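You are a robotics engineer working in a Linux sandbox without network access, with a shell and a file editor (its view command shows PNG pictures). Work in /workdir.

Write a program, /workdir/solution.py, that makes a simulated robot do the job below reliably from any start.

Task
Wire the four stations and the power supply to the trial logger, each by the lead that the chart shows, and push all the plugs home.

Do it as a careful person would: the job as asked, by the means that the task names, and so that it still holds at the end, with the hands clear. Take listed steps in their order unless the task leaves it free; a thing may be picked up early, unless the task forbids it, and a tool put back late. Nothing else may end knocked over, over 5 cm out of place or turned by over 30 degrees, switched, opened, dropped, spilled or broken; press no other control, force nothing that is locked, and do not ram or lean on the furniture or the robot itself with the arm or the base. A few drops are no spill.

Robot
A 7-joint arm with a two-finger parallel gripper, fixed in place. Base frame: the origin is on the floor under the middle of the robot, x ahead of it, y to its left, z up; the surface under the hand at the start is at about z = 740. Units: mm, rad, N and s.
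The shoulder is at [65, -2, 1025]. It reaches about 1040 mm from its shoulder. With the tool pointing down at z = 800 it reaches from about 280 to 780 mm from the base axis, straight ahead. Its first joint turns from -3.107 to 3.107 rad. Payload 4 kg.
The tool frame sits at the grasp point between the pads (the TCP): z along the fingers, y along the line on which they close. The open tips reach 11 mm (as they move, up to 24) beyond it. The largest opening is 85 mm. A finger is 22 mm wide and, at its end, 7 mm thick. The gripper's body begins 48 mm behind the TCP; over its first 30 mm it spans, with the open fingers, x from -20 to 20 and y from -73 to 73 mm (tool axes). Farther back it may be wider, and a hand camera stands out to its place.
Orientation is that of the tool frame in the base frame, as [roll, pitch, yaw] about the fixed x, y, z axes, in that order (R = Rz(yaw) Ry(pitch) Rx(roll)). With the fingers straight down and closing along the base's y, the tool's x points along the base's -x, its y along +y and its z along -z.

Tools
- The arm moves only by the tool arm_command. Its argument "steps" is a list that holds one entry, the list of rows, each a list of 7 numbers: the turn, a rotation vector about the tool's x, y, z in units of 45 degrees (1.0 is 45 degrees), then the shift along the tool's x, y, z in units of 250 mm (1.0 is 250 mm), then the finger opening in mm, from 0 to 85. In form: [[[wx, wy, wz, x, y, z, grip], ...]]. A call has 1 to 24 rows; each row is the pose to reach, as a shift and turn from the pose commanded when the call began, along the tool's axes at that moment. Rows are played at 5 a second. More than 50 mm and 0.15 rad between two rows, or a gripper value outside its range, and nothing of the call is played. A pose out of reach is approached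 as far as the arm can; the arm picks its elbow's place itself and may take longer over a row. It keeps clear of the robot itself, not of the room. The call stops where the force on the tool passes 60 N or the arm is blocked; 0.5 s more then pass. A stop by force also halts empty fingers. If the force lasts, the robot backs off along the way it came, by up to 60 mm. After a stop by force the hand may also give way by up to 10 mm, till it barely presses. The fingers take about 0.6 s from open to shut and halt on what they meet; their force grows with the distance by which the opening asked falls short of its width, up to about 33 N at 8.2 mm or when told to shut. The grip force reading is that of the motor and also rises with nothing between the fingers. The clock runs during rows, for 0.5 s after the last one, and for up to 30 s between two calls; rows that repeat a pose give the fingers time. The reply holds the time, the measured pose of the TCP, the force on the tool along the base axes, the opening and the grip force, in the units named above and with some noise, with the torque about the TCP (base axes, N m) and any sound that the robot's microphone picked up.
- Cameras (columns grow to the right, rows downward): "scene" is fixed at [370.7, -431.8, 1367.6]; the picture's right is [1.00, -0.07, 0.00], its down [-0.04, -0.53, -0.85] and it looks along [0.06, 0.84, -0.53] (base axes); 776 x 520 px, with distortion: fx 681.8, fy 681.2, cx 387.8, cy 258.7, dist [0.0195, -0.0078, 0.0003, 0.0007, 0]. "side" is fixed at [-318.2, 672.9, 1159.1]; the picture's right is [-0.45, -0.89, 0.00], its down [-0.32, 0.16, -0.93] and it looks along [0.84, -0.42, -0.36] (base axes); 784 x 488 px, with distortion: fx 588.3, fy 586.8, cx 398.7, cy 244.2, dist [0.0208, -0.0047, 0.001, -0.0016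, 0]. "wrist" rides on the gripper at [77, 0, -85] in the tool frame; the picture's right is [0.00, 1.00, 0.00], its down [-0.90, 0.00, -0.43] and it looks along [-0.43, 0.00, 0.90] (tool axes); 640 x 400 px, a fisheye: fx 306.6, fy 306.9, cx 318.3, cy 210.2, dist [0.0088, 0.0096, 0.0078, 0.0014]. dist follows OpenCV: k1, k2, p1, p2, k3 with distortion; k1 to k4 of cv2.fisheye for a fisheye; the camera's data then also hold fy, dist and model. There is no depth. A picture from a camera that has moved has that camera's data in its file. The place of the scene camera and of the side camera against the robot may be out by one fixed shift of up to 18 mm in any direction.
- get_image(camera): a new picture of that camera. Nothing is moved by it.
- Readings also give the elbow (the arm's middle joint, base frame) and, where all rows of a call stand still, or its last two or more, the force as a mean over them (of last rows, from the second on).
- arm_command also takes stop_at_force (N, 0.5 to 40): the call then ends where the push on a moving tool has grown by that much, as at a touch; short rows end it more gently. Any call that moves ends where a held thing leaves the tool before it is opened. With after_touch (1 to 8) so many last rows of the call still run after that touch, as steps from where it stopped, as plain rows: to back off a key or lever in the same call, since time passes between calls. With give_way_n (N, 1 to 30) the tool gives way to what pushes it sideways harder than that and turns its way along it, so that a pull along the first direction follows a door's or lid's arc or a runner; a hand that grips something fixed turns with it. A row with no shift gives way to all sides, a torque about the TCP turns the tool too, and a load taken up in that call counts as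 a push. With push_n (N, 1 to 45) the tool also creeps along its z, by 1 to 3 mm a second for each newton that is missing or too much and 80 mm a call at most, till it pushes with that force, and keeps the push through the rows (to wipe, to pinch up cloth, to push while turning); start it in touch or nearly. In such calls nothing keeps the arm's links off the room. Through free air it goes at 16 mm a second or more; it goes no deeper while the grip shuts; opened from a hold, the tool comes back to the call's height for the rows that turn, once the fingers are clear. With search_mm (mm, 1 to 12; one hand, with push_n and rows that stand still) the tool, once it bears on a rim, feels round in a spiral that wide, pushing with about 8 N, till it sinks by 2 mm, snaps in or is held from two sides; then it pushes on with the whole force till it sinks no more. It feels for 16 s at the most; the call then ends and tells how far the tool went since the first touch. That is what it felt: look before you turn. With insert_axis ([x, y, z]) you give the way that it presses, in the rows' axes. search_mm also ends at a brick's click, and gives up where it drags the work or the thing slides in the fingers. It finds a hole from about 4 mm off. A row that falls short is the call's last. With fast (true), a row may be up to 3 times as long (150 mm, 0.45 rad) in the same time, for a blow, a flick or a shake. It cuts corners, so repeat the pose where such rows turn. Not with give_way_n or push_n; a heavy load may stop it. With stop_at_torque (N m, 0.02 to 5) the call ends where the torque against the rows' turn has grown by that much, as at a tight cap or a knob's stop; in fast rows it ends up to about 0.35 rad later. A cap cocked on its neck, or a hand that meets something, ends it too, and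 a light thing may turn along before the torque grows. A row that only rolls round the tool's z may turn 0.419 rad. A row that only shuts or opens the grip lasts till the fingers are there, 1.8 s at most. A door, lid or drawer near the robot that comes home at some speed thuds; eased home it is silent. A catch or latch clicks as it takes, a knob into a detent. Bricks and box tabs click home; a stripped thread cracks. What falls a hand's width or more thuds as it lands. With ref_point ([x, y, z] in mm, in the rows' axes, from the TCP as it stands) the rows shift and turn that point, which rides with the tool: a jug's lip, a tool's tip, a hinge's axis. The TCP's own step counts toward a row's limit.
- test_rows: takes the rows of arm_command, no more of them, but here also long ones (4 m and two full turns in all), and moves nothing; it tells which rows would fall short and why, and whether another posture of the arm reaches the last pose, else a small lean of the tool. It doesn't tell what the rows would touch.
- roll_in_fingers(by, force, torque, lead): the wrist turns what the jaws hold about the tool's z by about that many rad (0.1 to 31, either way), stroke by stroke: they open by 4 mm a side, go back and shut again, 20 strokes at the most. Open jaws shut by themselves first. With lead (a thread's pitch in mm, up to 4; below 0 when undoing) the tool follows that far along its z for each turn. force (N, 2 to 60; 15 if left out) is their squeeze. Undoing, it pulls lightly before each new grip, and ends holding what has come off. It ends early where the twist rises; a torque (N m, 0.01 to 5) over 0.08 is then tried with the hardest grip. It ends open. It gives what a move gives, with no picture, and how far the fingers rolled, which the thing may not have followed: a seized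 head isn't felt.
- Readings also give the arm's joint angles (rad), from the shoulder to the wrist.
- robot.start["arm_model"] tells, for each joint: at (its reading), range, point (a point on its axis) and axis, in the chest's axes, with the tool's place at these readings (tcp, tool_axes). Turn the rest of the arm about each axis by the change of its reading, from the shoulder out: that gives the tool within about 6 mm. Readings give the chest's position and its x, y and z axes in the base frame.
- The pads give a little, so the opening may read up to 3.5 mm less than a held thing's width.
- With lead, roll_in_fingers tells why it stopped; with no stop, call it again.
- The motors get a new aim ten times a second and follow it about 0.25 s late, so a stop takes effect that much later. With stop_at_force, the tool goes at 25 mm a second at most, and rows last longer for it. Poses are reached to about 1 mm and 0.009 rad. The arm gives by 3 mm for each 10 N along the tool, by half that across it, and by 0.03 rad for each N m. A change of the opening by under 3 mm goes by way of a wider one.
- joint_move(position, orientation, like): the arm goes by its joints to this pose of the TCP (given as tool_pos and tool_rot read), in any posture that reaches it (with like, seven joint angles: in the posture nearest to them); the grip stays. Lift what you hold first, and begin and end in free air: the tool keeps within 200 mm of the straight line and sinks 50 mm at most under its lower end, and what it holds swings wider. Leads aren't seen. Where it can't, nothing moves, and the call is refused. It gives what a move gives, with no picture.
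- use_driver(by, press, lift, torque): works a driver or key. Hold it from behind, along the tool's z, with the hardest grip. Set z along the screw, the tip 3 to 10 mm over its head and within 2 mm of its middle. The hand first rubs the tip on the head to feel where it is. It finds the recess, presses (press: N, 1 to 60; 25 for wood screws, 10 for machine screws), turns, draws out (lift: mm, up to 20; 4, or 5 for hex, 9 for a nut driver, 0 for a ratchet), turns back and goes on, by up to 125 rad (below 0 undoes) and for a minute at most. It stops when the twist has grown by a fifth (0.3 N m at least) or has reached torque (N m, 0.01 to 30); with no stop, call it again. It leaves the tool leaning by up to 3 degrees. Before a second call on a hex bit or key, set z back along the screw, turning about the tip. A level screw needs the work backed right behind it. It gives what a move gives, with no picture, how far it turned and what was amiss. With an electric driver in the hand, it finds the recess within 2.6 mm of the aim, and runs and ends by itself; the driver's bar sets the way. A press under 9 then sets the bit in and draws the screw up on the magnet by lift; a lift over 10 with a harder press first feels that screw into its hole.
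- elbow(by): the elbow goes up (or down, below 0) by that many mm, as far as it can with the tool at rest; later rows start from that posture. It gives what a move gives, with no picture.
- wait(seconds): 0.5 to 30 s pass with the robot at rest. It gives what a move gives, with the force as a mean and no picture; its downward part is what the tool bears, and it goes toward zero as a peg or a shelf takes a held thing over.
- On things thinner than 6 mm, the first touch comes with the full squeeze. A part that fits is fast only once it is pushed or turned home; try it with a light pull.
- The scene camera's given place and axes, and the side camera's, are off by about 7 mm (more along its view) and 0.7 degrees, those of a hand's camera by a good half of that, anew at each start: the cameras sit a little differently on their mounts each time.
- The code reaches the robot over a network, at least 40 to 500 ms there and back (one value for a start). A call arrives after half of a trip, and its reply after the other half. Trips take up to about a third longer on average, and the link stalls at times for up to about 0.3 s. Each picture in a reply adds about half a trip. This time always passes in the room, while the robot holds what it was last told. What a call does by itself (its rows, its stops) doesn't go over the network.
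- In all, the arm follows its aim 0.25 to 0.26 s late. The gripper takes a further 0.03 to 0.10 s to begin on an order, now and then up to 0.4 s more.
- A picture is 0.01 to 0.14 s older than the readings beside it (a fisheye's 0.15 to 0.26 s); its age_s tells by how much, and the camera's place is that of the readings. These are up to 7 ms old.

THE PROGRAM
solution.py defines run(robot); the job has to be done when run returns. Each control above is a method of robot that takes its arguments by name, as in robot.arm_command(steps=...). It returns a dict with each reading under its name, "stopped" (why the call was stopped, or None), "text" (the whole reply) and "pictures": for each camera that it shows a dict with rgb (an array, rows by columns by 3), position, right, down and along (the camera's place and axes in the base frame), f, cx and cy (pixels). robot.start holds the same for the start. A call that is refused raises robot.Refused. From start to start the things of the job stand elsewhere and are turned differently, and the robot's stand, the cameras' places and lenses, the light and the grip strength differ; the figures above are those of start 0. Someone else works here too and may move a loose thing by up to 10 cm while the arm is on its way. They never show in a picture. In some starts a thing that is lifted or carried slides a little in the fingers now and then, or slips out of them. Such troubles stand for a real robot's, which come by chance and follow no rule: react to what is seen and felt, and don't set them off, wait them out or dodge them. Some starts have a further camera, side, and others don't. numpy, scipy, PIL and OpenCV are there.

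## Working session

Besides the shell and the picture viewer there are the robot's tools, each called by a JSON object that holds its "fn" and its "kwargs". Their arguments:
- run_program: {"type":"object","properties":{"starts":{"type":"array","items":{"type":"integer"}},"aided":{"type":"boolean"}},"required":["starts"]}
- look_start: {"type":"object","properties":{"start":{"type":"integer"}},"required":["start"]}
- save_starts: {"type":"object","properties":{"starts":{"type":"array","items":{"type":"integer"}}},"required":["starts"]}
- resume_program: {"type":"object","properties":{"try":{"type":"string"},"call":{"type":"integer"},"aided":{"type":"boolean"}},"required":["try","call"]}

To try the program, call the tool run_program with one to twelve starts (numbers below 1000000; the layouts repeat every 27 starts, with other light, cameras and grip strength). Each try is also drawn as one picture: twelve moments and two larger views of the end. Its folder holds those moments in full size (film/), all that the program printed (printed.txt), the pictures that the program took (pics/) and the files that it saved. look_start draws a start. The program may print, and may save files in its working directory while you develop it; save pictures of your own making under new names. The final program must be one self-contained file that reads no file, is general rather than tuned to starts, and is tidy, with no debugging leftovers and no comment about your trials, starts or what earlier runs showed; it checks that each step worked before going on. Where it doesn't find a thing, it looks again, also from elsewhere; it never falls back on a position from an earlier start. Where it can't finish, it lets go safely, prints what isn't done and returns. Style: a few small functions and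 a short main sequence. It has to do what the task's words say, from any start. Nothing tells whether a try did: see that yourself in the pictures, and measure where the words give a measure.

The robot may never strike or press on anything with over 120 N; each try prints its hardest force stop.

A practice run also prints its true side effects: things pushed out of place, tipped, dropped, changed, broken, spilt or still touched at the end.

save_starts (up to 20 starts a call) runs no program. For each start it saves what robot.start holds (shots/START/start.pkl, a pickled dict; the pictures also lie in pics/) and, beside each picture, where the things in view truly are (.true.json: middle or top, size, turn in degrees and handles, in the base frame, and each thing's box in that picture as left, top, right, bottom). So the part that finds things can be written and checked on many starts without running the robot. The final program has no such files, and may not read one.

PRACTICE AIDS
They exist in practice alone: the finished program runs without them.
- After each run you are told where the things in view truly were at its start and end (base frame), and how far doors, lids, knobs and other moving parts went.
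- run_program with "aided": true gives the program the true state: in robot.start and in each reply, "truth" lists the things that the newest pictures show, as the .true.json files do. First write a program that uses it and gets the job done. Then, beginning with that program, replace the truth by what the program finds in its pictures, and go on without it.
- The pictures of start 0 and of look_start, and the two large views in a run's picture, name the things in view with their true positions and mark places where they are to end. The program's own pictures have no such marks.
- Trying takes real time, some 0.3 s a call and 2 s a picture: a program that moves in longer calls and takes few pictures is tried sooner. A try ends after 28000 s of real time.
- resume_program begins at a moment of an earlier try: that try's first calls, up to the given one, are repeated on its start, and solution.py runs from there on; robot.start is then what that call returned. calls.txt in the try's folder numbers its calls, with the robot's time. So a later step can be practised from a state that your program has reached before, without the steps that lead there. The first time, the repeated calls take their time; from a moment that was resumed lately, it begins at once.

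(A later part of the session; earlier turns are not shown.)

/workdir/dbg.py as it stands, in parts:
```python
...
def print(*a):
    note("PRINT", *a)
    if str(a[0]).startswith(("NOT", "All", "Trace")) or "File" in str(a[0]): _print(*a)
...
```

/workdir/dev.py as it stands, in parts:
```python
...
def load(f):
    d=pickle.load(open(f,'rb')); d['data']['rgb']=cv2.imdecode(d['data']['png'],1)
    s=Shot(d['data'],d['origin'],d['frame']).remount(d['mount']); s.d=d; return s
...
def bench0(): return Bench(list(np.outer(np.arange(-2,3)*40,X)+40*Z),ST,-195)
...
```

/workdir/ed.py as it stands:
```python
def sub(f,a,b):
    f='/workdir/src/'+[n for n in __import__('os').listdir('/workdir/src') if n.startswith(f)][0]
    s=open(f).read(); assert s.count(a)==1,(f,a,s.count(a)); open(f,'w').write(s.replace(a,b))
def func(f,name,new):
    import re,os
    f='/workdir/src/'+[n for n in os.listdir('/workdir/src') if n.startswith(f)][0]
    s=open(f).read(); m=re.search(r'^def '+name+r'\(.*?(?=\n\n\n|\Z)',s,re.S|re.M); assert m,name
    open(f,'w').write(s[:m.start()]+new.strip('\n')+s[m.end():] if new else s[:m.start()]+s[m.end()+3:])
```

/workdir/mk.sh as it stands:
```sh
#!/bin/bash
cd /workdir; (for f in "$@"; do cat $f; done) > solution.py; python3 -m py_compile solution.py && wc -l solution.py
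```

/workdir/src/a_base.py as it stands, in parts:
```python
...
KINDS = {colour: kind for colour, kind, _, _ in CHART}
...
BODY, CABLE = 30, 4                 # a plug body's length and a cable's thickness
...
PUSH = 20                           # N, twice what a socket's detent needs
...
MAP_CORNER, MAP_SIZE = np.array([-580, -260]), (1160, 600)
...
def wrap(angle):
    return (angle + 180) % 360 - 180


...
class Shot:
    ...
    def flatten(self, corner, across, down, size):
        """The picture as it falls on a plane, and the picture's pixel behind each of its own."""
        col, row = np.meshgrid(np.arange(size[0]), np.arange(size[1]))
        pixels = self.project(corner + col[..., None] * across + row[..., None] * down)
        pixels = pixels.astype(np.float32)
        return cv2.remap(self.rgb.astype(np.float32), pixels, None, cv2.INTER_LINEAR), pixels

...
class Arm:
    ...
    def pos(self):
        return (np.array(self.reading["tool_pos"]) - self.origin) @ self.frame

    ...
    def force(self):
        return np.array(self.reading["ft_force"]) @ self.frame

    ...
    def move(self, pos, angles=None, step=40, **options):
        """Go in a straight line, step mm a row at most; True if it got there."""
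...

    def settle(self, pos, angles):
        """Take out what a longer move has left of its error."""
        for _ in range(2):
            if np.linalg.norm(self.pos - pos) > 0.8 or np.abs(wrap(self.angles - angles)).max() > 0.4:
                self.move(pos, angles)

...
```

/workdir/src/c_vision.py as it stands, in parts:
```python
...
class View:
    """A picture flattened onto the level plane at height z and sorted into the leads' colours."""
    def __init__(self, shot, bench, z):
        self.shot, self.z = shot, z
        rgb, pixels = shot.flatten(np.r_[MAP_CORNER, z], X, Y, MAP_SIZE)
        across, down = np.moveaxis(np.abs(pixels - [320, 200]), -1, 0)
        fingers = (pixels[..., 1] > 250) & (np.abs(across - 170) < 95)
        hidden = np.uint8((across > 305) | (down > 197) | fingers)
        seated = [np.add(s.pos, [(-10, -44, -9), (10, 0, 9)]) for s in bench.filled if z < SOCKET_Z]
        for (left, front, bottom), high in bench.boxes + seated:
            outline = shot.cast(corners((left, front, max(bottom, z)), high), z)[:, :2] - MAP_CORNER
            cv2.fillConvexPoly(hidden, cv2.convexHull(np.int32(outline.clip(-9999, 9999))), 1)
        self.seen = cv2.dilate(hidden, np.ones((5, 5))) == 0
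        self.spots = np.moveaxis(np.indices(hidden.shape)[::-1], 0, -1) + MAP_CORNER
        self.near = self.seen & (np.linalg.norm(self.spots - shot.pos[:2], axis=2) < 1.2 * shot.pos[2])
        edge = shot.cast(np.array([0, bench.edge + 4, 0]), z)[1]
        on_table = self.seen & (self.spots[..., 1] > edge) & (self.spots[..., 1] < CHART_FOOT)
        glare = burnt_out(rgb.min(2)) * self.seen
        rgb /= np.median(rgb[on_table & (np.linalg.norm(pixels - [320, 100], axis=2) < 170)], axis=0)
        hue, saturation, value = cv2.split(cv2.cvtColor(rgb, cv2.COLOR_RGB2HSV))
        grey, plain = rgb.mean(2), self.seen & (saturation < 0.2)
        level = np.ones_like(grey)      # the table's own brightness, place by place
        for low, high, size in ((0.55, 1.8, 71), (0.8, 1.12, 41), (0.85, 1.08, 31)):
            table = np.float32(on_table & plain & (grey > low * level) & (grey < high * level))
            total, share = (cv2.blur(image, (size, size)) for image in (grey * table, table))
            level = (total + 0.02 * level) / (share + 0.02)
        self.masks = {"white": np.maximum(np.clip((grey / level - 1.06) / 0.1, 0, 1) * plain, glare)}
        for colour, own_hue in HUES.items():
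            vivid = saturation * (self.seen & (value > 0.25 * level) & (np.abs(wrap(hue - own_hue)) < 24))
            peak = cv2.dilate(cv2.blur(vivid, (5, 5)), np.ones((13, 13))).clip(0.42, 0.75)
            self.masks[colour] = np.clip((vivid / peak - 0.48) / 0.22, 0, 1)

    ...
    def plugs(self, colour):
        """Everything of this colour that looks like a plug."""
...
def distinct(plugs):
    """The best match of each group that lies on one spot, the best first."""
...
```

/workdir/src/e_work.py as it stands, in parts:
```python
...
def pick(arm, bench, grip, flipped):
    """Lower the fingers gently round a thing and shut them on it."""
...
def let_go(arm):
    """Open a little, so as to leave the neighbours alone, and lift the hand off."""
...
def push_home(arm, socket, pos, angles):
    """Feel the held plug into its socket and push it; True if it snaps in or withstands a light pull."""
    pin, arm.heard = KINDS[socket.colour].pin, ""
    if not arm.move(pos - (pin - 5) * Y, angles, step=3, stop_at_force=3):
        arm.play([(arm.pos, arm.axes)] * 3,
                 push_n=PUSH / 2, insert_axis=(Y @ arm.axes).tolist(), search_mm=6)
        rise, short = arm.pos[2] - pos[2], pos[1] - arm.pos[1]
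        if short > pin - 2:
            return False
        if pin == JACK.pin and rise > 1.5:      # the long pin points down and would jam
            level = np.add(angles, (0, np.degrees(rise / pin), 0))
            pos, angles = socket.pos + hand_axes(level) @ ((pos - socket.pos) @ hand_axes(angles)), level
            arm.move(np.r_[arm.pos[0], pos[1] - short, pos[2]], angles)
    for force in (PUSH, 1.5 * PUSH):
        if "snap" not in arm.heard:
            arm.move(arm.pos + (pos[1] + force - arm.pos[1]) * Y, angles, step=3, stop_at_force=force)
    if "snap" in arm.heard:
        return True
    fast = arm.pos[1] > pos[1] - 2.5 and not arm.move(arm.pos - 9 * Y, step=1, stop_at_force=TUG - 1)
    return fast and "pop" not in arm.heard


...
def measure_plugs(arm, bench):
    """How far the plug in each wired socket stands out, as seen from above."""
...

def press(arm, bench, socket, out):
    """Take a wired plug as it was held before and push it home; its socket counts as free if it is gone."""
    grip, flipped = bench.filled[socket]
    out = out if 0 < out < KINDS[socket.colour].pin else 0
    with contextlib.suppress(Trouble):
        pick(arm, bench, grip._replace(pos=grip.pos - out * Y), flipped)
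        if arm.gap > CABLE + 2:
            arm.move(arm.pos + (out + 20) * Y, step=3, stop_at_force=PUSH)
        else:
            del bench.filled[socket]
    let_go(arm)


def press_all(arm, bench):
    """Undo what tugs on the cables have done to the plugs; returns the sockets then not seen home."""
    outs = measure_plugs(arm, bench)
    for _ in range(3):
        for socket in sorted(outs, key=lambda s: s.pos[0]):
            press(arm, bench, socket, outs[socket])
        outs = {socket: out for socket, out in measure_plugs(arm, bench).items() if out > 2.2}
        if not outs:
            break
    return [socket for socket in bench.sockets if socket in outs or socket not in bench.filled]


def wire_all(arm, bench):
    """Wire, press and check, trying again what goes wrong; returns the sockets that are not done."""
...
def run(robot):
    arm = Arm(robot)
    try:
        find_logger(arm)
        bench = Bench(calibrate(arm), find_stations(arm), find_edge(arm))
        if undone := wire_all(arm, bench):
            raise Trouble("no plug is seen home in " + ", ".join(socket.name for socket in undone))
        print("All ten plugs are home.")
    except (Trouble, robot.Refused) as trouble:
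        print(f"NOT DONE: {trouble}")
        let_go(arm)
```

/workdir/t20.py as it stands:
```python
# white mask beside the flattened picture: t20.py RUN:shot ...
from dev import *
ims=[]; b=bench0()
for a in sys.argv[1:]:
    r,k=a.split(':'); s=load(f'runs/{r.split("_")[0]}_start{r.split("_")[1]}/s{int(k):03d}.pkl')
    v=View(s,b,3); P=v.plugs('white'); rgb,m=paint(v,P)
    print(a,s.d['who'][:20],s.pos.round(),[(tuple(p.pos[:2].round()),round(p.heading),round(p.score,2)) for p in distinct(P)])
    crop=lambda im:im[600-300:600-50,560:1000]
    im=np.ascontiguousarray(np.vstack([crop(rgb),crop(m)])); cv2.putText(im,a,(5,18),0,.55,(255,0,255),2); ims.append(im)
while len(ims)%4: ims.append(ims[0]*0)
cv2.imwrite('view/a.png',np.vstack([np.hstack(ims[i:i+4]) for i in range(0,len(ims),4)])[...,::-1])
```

View /workdir/view/a.png

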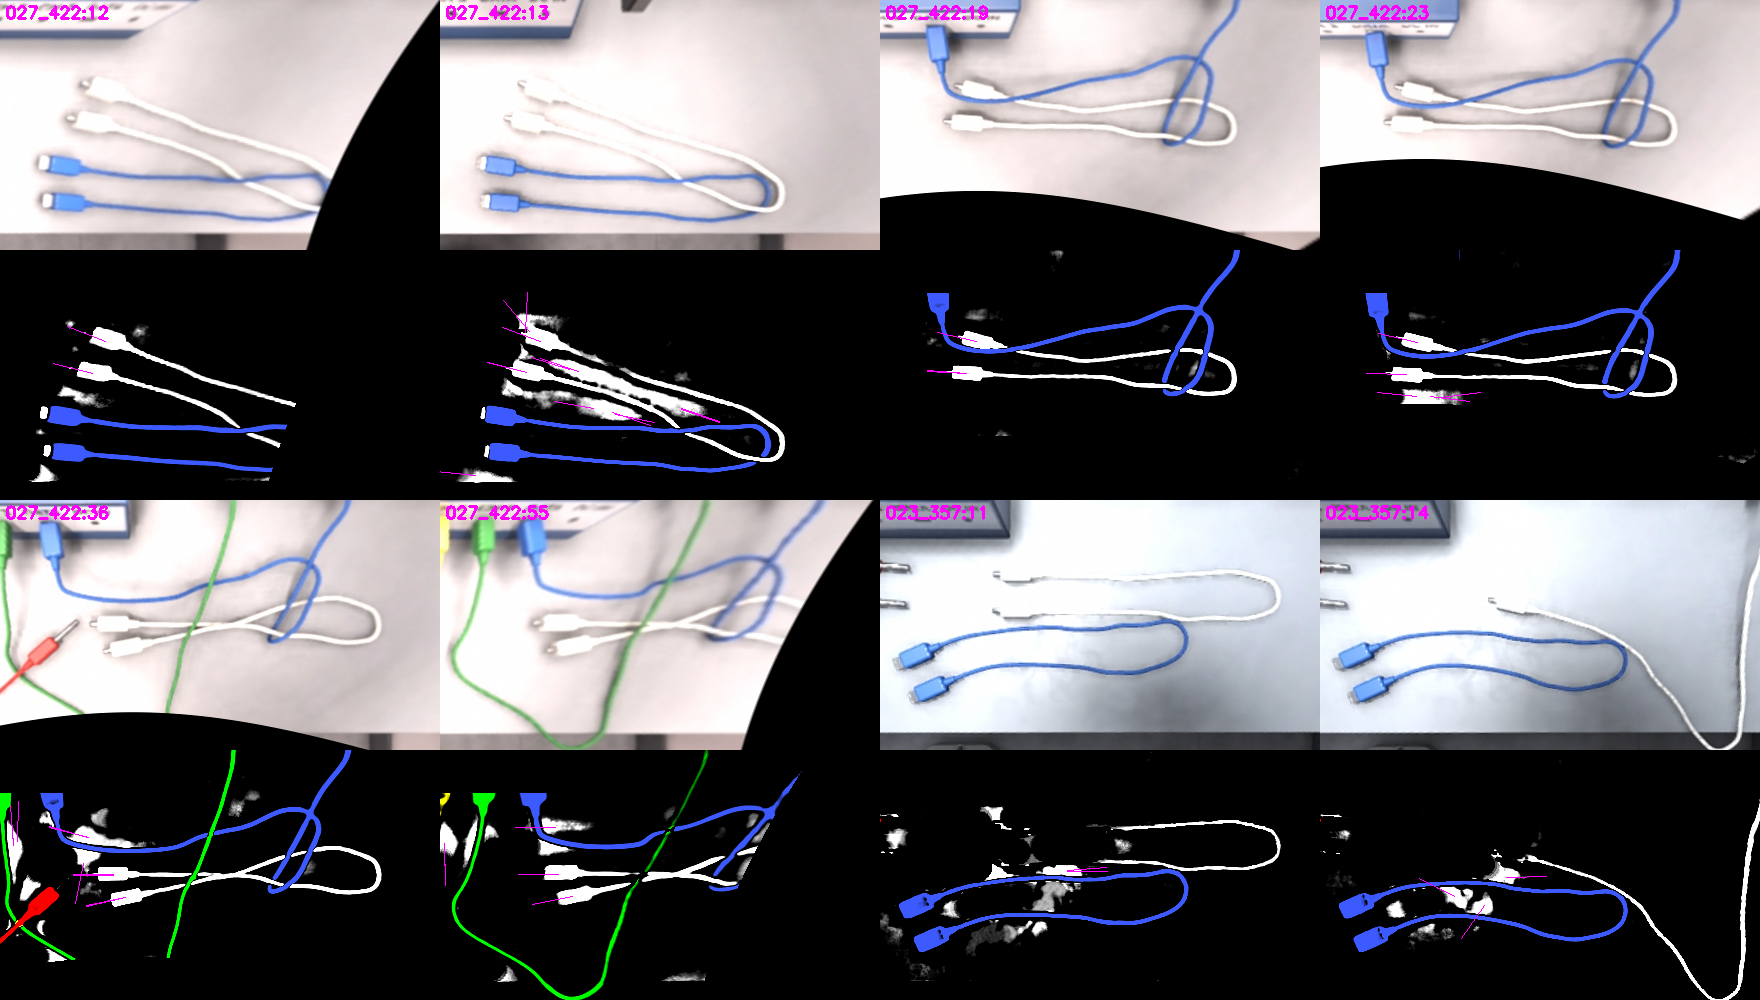

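```bash
cd /workdir && python3 - <<'E'
from ed import *
sub('c','''        glare = burnt_out(rgb.min(2)) * self.seen
''','''        glare = burnt_out(rgb) * self.seen
''')
func('c','burnt_out','''
def burnt_out(rgb):
    """What is fully white within sharp rims of shade: in glare nothing else shows a white lead."""
    grey, square = rgb.min(2), np.ones((5, 5))
    white = np.clip((grey - 244) / 7, 0, 1)
    step = grey - cv2.erode(grey, square)
    rims = (white > 0.5) & (step > 10) & (cv2.erode(grey, np.ones((9, 9))) > 170)
    disc = cv2.getStructuringElement(cv2.MORPH_ELLIPSE, (15, 15))
    return white * cv2.morphologyEx(np.uint8(rims), cv2.MORPH_CLOSE, disc)
''')
E
python3 t20.py 027_422:12 027_422:13 027_422:19 027_422:23 027_422:36 027_422:55 023_357:11 023_357:14 | sed 's/np.float64//g'
```

```text
027_422:12 look<find_loose<wire [-169. -150.  317.] [(((73.0), (-84.0)), 165, (0.72))]
027_422:13 look<inspect<inspect [  49. -161.  272.] [(((81.0), (-51.0)), 158, (0.85)), (((67.0), (-83.0)), 166, (0.79)), (((164.0), (-123.0)), -125, (0.44))]
027_422:19 look<inspect<inspect [ 74. -84. 277.] [(((77.0), (-52.0)), 167, (0.83)), (((67.0), (-84.0)), 177, (0.59))]
027_422:23 look<inspect<inspect [ 81. -53. 274.] [(((77.0), (-53.0)), 167, (0.91))]
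027_422:36 look<inspect<inspect [ 114. -107.  275.] [(((93.0), (-85.0)), 180, (0.46))]
027_422:55 look<find_loose<wire [-168. -148.  316.] [(((112.0), (-106.0)), -168, (0.78)), (((99.0), (-84.0)), 179, (0.44))]
023_357:11 look<find_loose<wire [ 173. -140.  312.] []
023_357:14 look<find_loose<wire [ 173. -143.  312.] [(((425.0), (45.0)), 85, (0.43))]
```

```bash
cd /workdir && python3 - <<'E'
from dev import *
np.set_printoptions(linewidth=250)
for k,x,ys in ((36,100,(-125,-70)),(23,67,(-104,-66)),(13,67,(-104,-66))):
    s=load(f'runs/027_start422/s{k:03d}.pkl'); rgb,_=s.flatten(np.r_[MAP_CORNER,3],X,Y,MAP_SIZE)
    print(k,rgb[ys[0]+260:ys[1]+260,x+580].min(1).round().astype(int))
s=load(f'runs/023_start357/s011.pkl'); rgb,_=s.flatten(np.r_[MAP_CORNER,3],X,Y,MAP_SIZE)
print(rgb[-90+260:-25+260,115+580].min(1).round().astype(int))
E
```

```text
36 [245 241 238 235 231 227 219 213 221 250 254 254 255 255 255 255 255 254 254 255 255 255 253 245 184 139 139 144 149 152 153 153 164 209 247 252 255 255 255 255 254 255 255 255 255 255 254 255 235 186 170 172 178 190 204]
23 [254 255 252 250 246 242 237 235 233 230 226 230 249 254 254 254 255 254 254 255 255 255 255 255 254 253 242 193 146 126 127 134 142 156 176 189 182 140]
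13 [252 250 248 243 239 234 230 225 220 213 207 203 212 235 249 253 254 255 255 254 255 254 255 255 254 255 254 255 255 254 250 238 236 242 245 248 248 249]
[ 90 111 188 233 247 240 232 226 209 191 177 135 154 221 255 255 254 254 254 255 255 255 254 255 254 254 254 254 254 255 254 254 255 254 254 255 254 254 254 255 254 250 239 219 196 200 180 149 138 218 255 255 255 255 255 255 254 254 255 255 255 255
 255 254 254]
```

```bash
cd /workdir && python3 - <<'E'
from ed import *
func('c','burnt_out','''
def burnt_out(rgb):
    """What is fully white within sharp rims of shade: in glare nothing else shows a white lead."""
    grey, tint = rgb.min(2), cv2.dilate(np.ptp(rgb, axis=2), np.ones((9, 9)))
    white = np.clip((grey - 244) / 7, 0, 1)
    rims = (white > 0.5) & (grey - cv2.erode(grey, np.ones((5, 5))) > 10) & (tint < 50)
    disc = cv2.getStructuringElement(cv2.MORPH_ELLIPSE, (15, 15))
    return white * cv2.morphologyEx(np.uint8(rims), cv2.MORPH_CLOSE, disc)
''')
E
python3 t20.py 027_422:12 027_422:13 027_422:19 027_422:23 027_422:36 027_422:55 023_357:11 023_357:14 | sed 's/np.float64//g'
```

```text
027_422:12 look<find_loose<wire [-169. -150.  317.] [(((73.0), (-84.0)), 165, (0.73))]
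027_422:13 look<inspect<inspect [  49. -161.  272.] [(((81.0), (-51.0)), 158, (0.85)), (((67.0), (-83.0)), 166, (0.79)), (((164.0), (-123.0)), -125, (0.44))]
027_422:19 look<inspect<inspect [ 74. -84. 277.] [(((67.0), (-84.0)), 176, (0.91)), (((77.0), (-52.0)), 167, (0.83))]
027_422:23 look<inspect<inspect [ 81. -53. 274.] [(((77.0), (-53.0)), 167, (0.91)), (((67.0), (-84.0)), 175, (0.82))]
027_422:36 look<inspect<inspect [ 114. -107.  275.] [(((106.0), (-108.0)), -168, (0.92)), (((93.0), (-85.0)), -180, (0.88))]
027_422:55 look<find_loose<wire [-168. -148.  316.] [(((112.0), (-106.0)), -168, (0.86)), (((99.0), (-84.0)), 180, (0.76))]
023_357:11 look<find_loose<wire [ 173. -140.  312.] []
023_357:14 look<find_loose<wire [ 173. -143.  312.] [(((425.0), (45.0)), 85, (0.43))]
```

View /workdir/view/a.png

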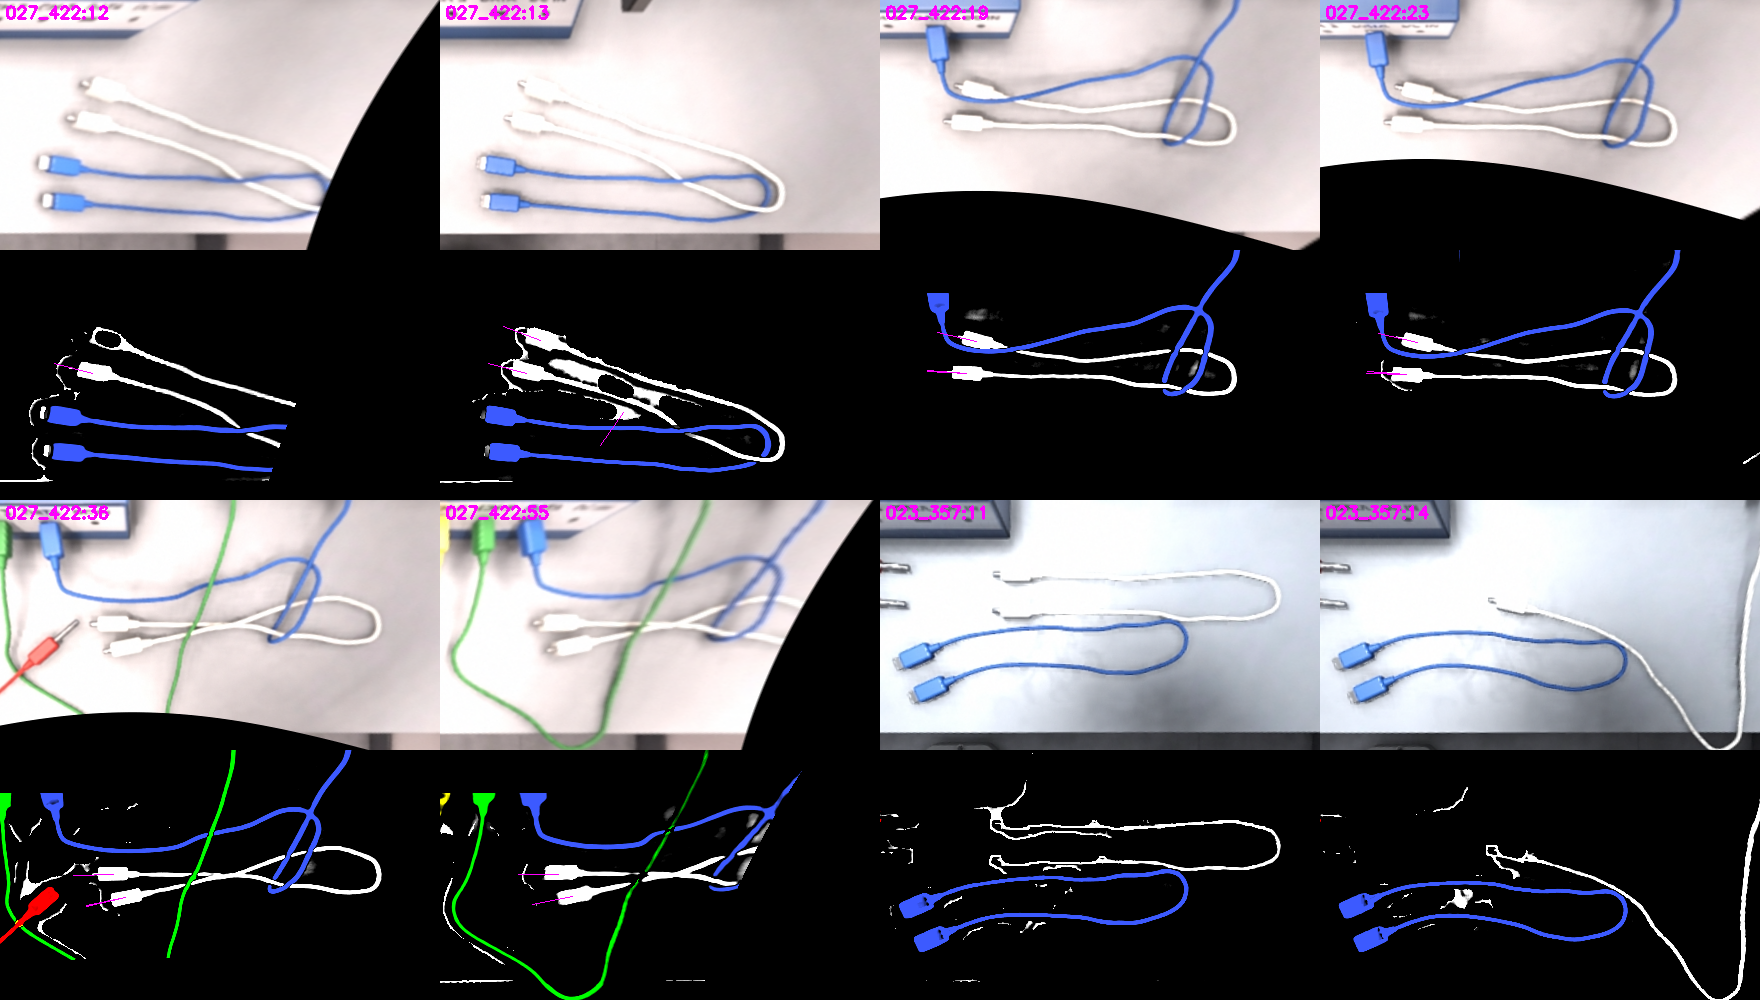

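```bash
cd /workdir && cat > t21.py <<'E'
# effect of the glare mask on white detections in all kept pictures of bright runs
from dev import *
import dev
from multiprocessing import Pool
new=burnt_out; b=bench0()
def job(f):
    s=load(f)
    if not s.d['who'].startswith('look<find') and not s.d['who'].startswith('look<insp'): return None
    out=[]
    for fn in (lambda rgb:0*rgb[...,0],new):
        dev.burnt_out=fn
        out.append([p for p in distinct(View(s,b,3).plugs('white')) if p.pos[1]<0])
    o,n=out; ch=[]
    for p in n:
        q=[q for q in o if np.linalg.norm(q.pos-p.pos)<10]
        if not q: ch.append(('new',*p.pos[:2].round(),round(p.score,2)))
        elif np.linalg.norm(q[0].pos-p.pos)>1 or abs(wrap(q[0].heading-p.heading))>3 or abs(q[0].score-p.score)>.08: ch.append(('chg',round(np.linalg.norm(q[0].pos-p.pos),1),round(wrap(q[0].heading-p.heading)),round(q[0].score,2),round(p.score,2)))
    for q in o:
        if not [p for p in n if np.linalg.norm(q.pos-p.pos)<10]: ch.append(('gone',*q.pos[:2].round(),round(q.score,2)))
    return f[5:],ch
F=[f for r in '024_start399 023_start357 015_start223 027_start416 027_start452 027_start414 027_start405'.split() for f in sorted(glob.glob(f'runs/{r}/s*.pkl'))[10:20]]
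with Pool(4) as P: R=[r for r in P.map(job,F) if r]
print(len(R))
for f,ch in R:
    if ch: print(f,str(ch).replace('np.float64',''))
E
python3 t21.py
```

```text
70
024_start399/s011.pkl [('new', (164.0), (-32.0), (0.81))]
024_start399/s013.pkl [('chg', (0.5), -1, (0.7), (0.88))]
023_start357/s015.pkl [('new', (179.0), (-68.0), (0.53))]
023_start357/s016.pkl [('chg', (0.1), 0, (0.54), (0.64))]
023_start357/s018.pkl [('new', (179.0), (-68.0), (0.53))]
023_start357/s020.pkl [('new', (171.0), (-64.0), (0.67))]
015_start223/s014.pkl [('new', (175.0), (-65.0), (0.78))]
015_start223/s017.pkl [('new', (70.0), (-21.0), (0.48))]
015_start223/s019.pkl [('new', (76.0), (-22.0), (0.43))]
```

```bash
cd /workdir && grep -n " t39[024] " runs/027_start429/log.txt | cut -c1-260; grep -n "^ *1[5-7][0-9]" runs/027_start429/calls.txt | grep "38[0-9]\|39[0-9]" | cut -c1-250 | head; grep -h "push_home" runs/02[0-7]*/log.txt | grep "^move" | python3 -c "
import sys,re
for l in sys.stdin:
    F=list(map(float,re.search(r'F\[([^]]*)\]',l)[1].split()))
    if F[1]<-12: print(re.sub(r' q\[[^]]*\]','',l).strip()[:170])
" | head -12
```

```text
166:move<push_home<plug_in<transfer t390 p[301.2  42.8  65.4] a[89.8 11.3 -0.5] F[ -2.9 -27.8   5.5] gap 16.9 q[-0.2  1.4 -1.3  0.8 -1.9 -1.3  0.2]   
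167:move<push_home<plug_in<transfer t392 p[301.2  43.8  64.2] a[89.8 12.9 -0.4] F[ -4.9 -26.9   3.3] gap 16.9 q[-0.2  1.4 -1.3  0.9 -1.9 -1.3  0.2] snap  
168:move<plug_in<transfer<wire_next t394 p[300.8  42.4  62.9] a[89.6 16.1  0.2] F[ 4.8  8.2 -7.8] gap 16.9 q[-0.3  1.4 -1.3  1.  -1.9 -1.2  0.1]   
move<push_home<transfer<wire_next t319 p[400.2  42.6  63.2] a[89.9 12.5 -0.1] F[ -2.8 -24.5  -1.3] gap 14.1 snap
move<push_home<transfer<wire_next t204 p[301.5  45.9  62.4] a[89.8 12.7  0. ] F[ -1.1 -26.3   1. ] gap 16.7 snap
move<push_home<plug_in<transfer t390 p[301.2  42.8  65.4] a[89.8 11.3 -0.5] F[ -2.9 -27.8   5.5] gap 16.9
move<push_home<plug_in<transfer t392 p[301.2  43.8  64.2] a[89.8 12.9 -0.4] F[ -4.9 -26.9   3.3] gap 16.9 snap
```

```bash
cd /workdir && python3 - <<'E'
from ed import *
func('c','burnt_out','''
def burnt_out(rgb):
    """What is fully white within sharp rims of shade: in glare nothing else shows a white lead."""
    grey, tint = rgb.min(2), cv2.dilate(np.ptp(rgb, axis=2), np.ones((9, 9)))
    rims = (grey > 247) & (grey - cv2.erode(grey, np.ones((5, 5))) > 10) & (tint < 50)
    disc = cv2.getStructuringElement(cv2.MORPH_ELLIPSE, (17, 17))
    within = np.clip((grey - 244) / 7, 0, 1) * cv2.morphologyEx(np.uint8(rims), cv2.MORPH_CLOSE, disc)
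    return cv2.morphologyEx(within, cv2.MORPH_OPEN, np.ones((3, 3)))
''')
sub('a','''    def settle(self''','''    def push(self, depth, force, angles=None):
        """Push along y up to this force. Where the arm stalls below it, its aim is taken back."""
        aim = self.pos + depth * Y
        self.move(aim, angles, step=3, stop_at_force=force)
        if not self.reading["stopped"]:
            self.move(2 * self.pos - aim)

    def settle(self''')
sub('e','''            arm.move(arm.pos + (pos[1] + force - arm.pos[1]) * Y, angles, step=3, stop_at_force=force)
''','''            arm.push(pos[1] - arm.pos[1] + force, force, angles)
''')
func('e','press','''
def press(arm, bench, socket, out):
    """Take a wired plug as it was held before and push it home; True if the fingers found it there."""
    grip, flipped = bench.filled[socket]
    out, found = out if 0 < out < KINDS[socket.colour].pin else 0, False
    with contextlib.suppress(Trouble):
        pick(arm, bench, grip._replace(pos=grip.pos - out * Y), flipped)
        if found := arm.gap > CABLE + 2:
            arm.push(out + 20, PUSH)
        else:
            del bench.filled[socket]
    let_go(arm)
    return found
''')
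func('e','press_all','''
def press_all(arm, bench):
    """Undo what tugs on the cables have done to the plugs; returns the sockets then not found home."""
    outs, felt = measure_plugs(arm, bench), []
    for _ in range(3):
        felt += [s for s in sorted(outs, key=lambda s: s.pos[0]) if press(arm, bench, s, outs[s])]
        # a plug that was felt in its socket can't stand out by more than its pin: a cable hides it
        outs = {s: out for s, out in measure_plugs(arm, bench).items()
                if 2.2 < out and not (s in felt and out > KINDS[s.colour].pin)}
        if not outs:
            break
    return [socket for socket in bench.sockets if socket in outs or socket not in bench.filled]
''')
sub('e','no plug is seen home in','no plug is found home in')
E
python3 t20.py 027_422:12 027_422:13 027_422:19 027_422:23 027_422:36 027_422:55 023_357:11 023_357:14 | sed 's/np.float64//g'; python3 t21.py; grep -n "def push_home" -A24 src/e_work.py
```

```text
027_422:12 look<find_loose<wire [-169. -150.  317.] [(((86.0), (-52.0)), 158, (0.79)), (((73.0), (-84.0)), 165, (0.78))]
027_422:13 look<inspect<inspect [  49. -161.  272.] [(((81.0), (-51.0)), 159, (0.89)), (((66.0), (-83.0)), 166, (0.83)), (((180.0), (-110.0)), 141, (0.47)), (((123.0), (-82.0)), -13, (0.46))]
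027_422:19 look<inspect<inspect [ 74. -84. 277.] [(((67.0), (-84.0)), 176, (0.91)), (((77.0), (-52.0)), 167, (0.83))]
027_422:23 look<inspect<inspect [ 81. -53. 274.] [(((77.0), (-53.0)), 167, (0.91)), (((67.0), (-85.0)), 178, (0.87))]
027_422:36 look<inspect<inspect [ 114. -107.  275.] [(((106.0), (-108.0)), -168, (0.92)), (((93.0), (-85.0)), -180, (0.88))]
027_422:55 look<find_loose<wire [-168. -148.  316.] [(((112.0), (-106.0)), -168, (0.86)), (((99.0), (-84.0)), 180, (0.79))]
023_357:11 look<find_loose<wire [ 173. -140.  312.] []
023_357:14 look<find_loose<wire [ 173. -143.  312.] [(((425.0), (45.0)), 85, (0.43))]
70
024_start399/s011.pkl [('new', (165.0), (-33.0), (0.81))]
024_start399/s013.pkl [('chg', (0.4), 0, (0.7), (0.88))]
023_start357/s015.pkl [('new', (179.0), (-68.0), (0.52))]
023_start357/s016.pkl [('chg', (0.1), 0, (0.54), (0.64))]
023_start357/s018.pkl [('new', (179.0), (-68.0), (0.51))]
023_start357/s020.pkl [('new', (171.0), (-64.0), (0.68))]
015_start223/s014.pkl [('new', (175.0), (-65.0), (0.77))]
015_start223/s017.pkl [('new', (70.0), (-21.0), (0.48))]
015_start223/s019.pkl [('new', (76.0), (-22.0), (0.43))]
150:def push_home(arm, socket, pos, angles):
151-    """Feel the held plug into its socket and push it; True if it snaps in or withstands a light pull."""
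152-    pin, arm.heard = KINDS[socket.colour].pin, ""
153-    if not arm.move(pos - (pin - 5) * Y, angles, step=3, stop_at_force=3):
154-        arm.play([(arm.pos, arm.axes)] * 3,
155-                 push_n=PUSH / 2, insert_axis=(Y @ arm.axes).tolist(), search_mm=6)
156-        rise, short = arm.pos[2] - pos[2], pos[1] - arm.pos[1]
157-        if short > pin - 2:
158-            return False
159-        if pin == JACK.pin and rise > 1.5:      # the long pin points down and would jam
160-            level = np.add(angles, (0, np.degrees(rise / pin), 0))
161-            pos, angles = socket.pos + hand_axes(level) @ ((pos - socket.pos) @ hand_axes(angles)), level
162-            arm.move(np.r_[arm.pos[0], pos[1] - short, pos[2]], angles)
163-    for force in (PUSH, 1.5 * PUSH):
164-        if "snap" not in arm.heard:
165-            arm.push(pos[1] - arm.pos[1] + force, force, angles)
166-    if "snap" in arm.heard:
167-        return True
168-    fast = arm.pos[1] > pos[1] - 2.5 and not arm.move(arm.pos - 9 * Y, step=1, stop_at_force=TUG - 1)
169-    return fast and "pop" not in arm.heard
170-
171-
172-def plug_in(arm, bench, plug, socket, grip, flipped, angles):
173-    """Take the held plug to its socket; if it won't go in, lay it down to be taken afresh."""
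174-    kind, pos = KINDS[plug.colour], seat(socket, grip, angles)
```

```bash
cd /workdir && cp -r src src_v5 && ./mk.sh src/*.py dbg.py
```

```text
1262 solution.py
```

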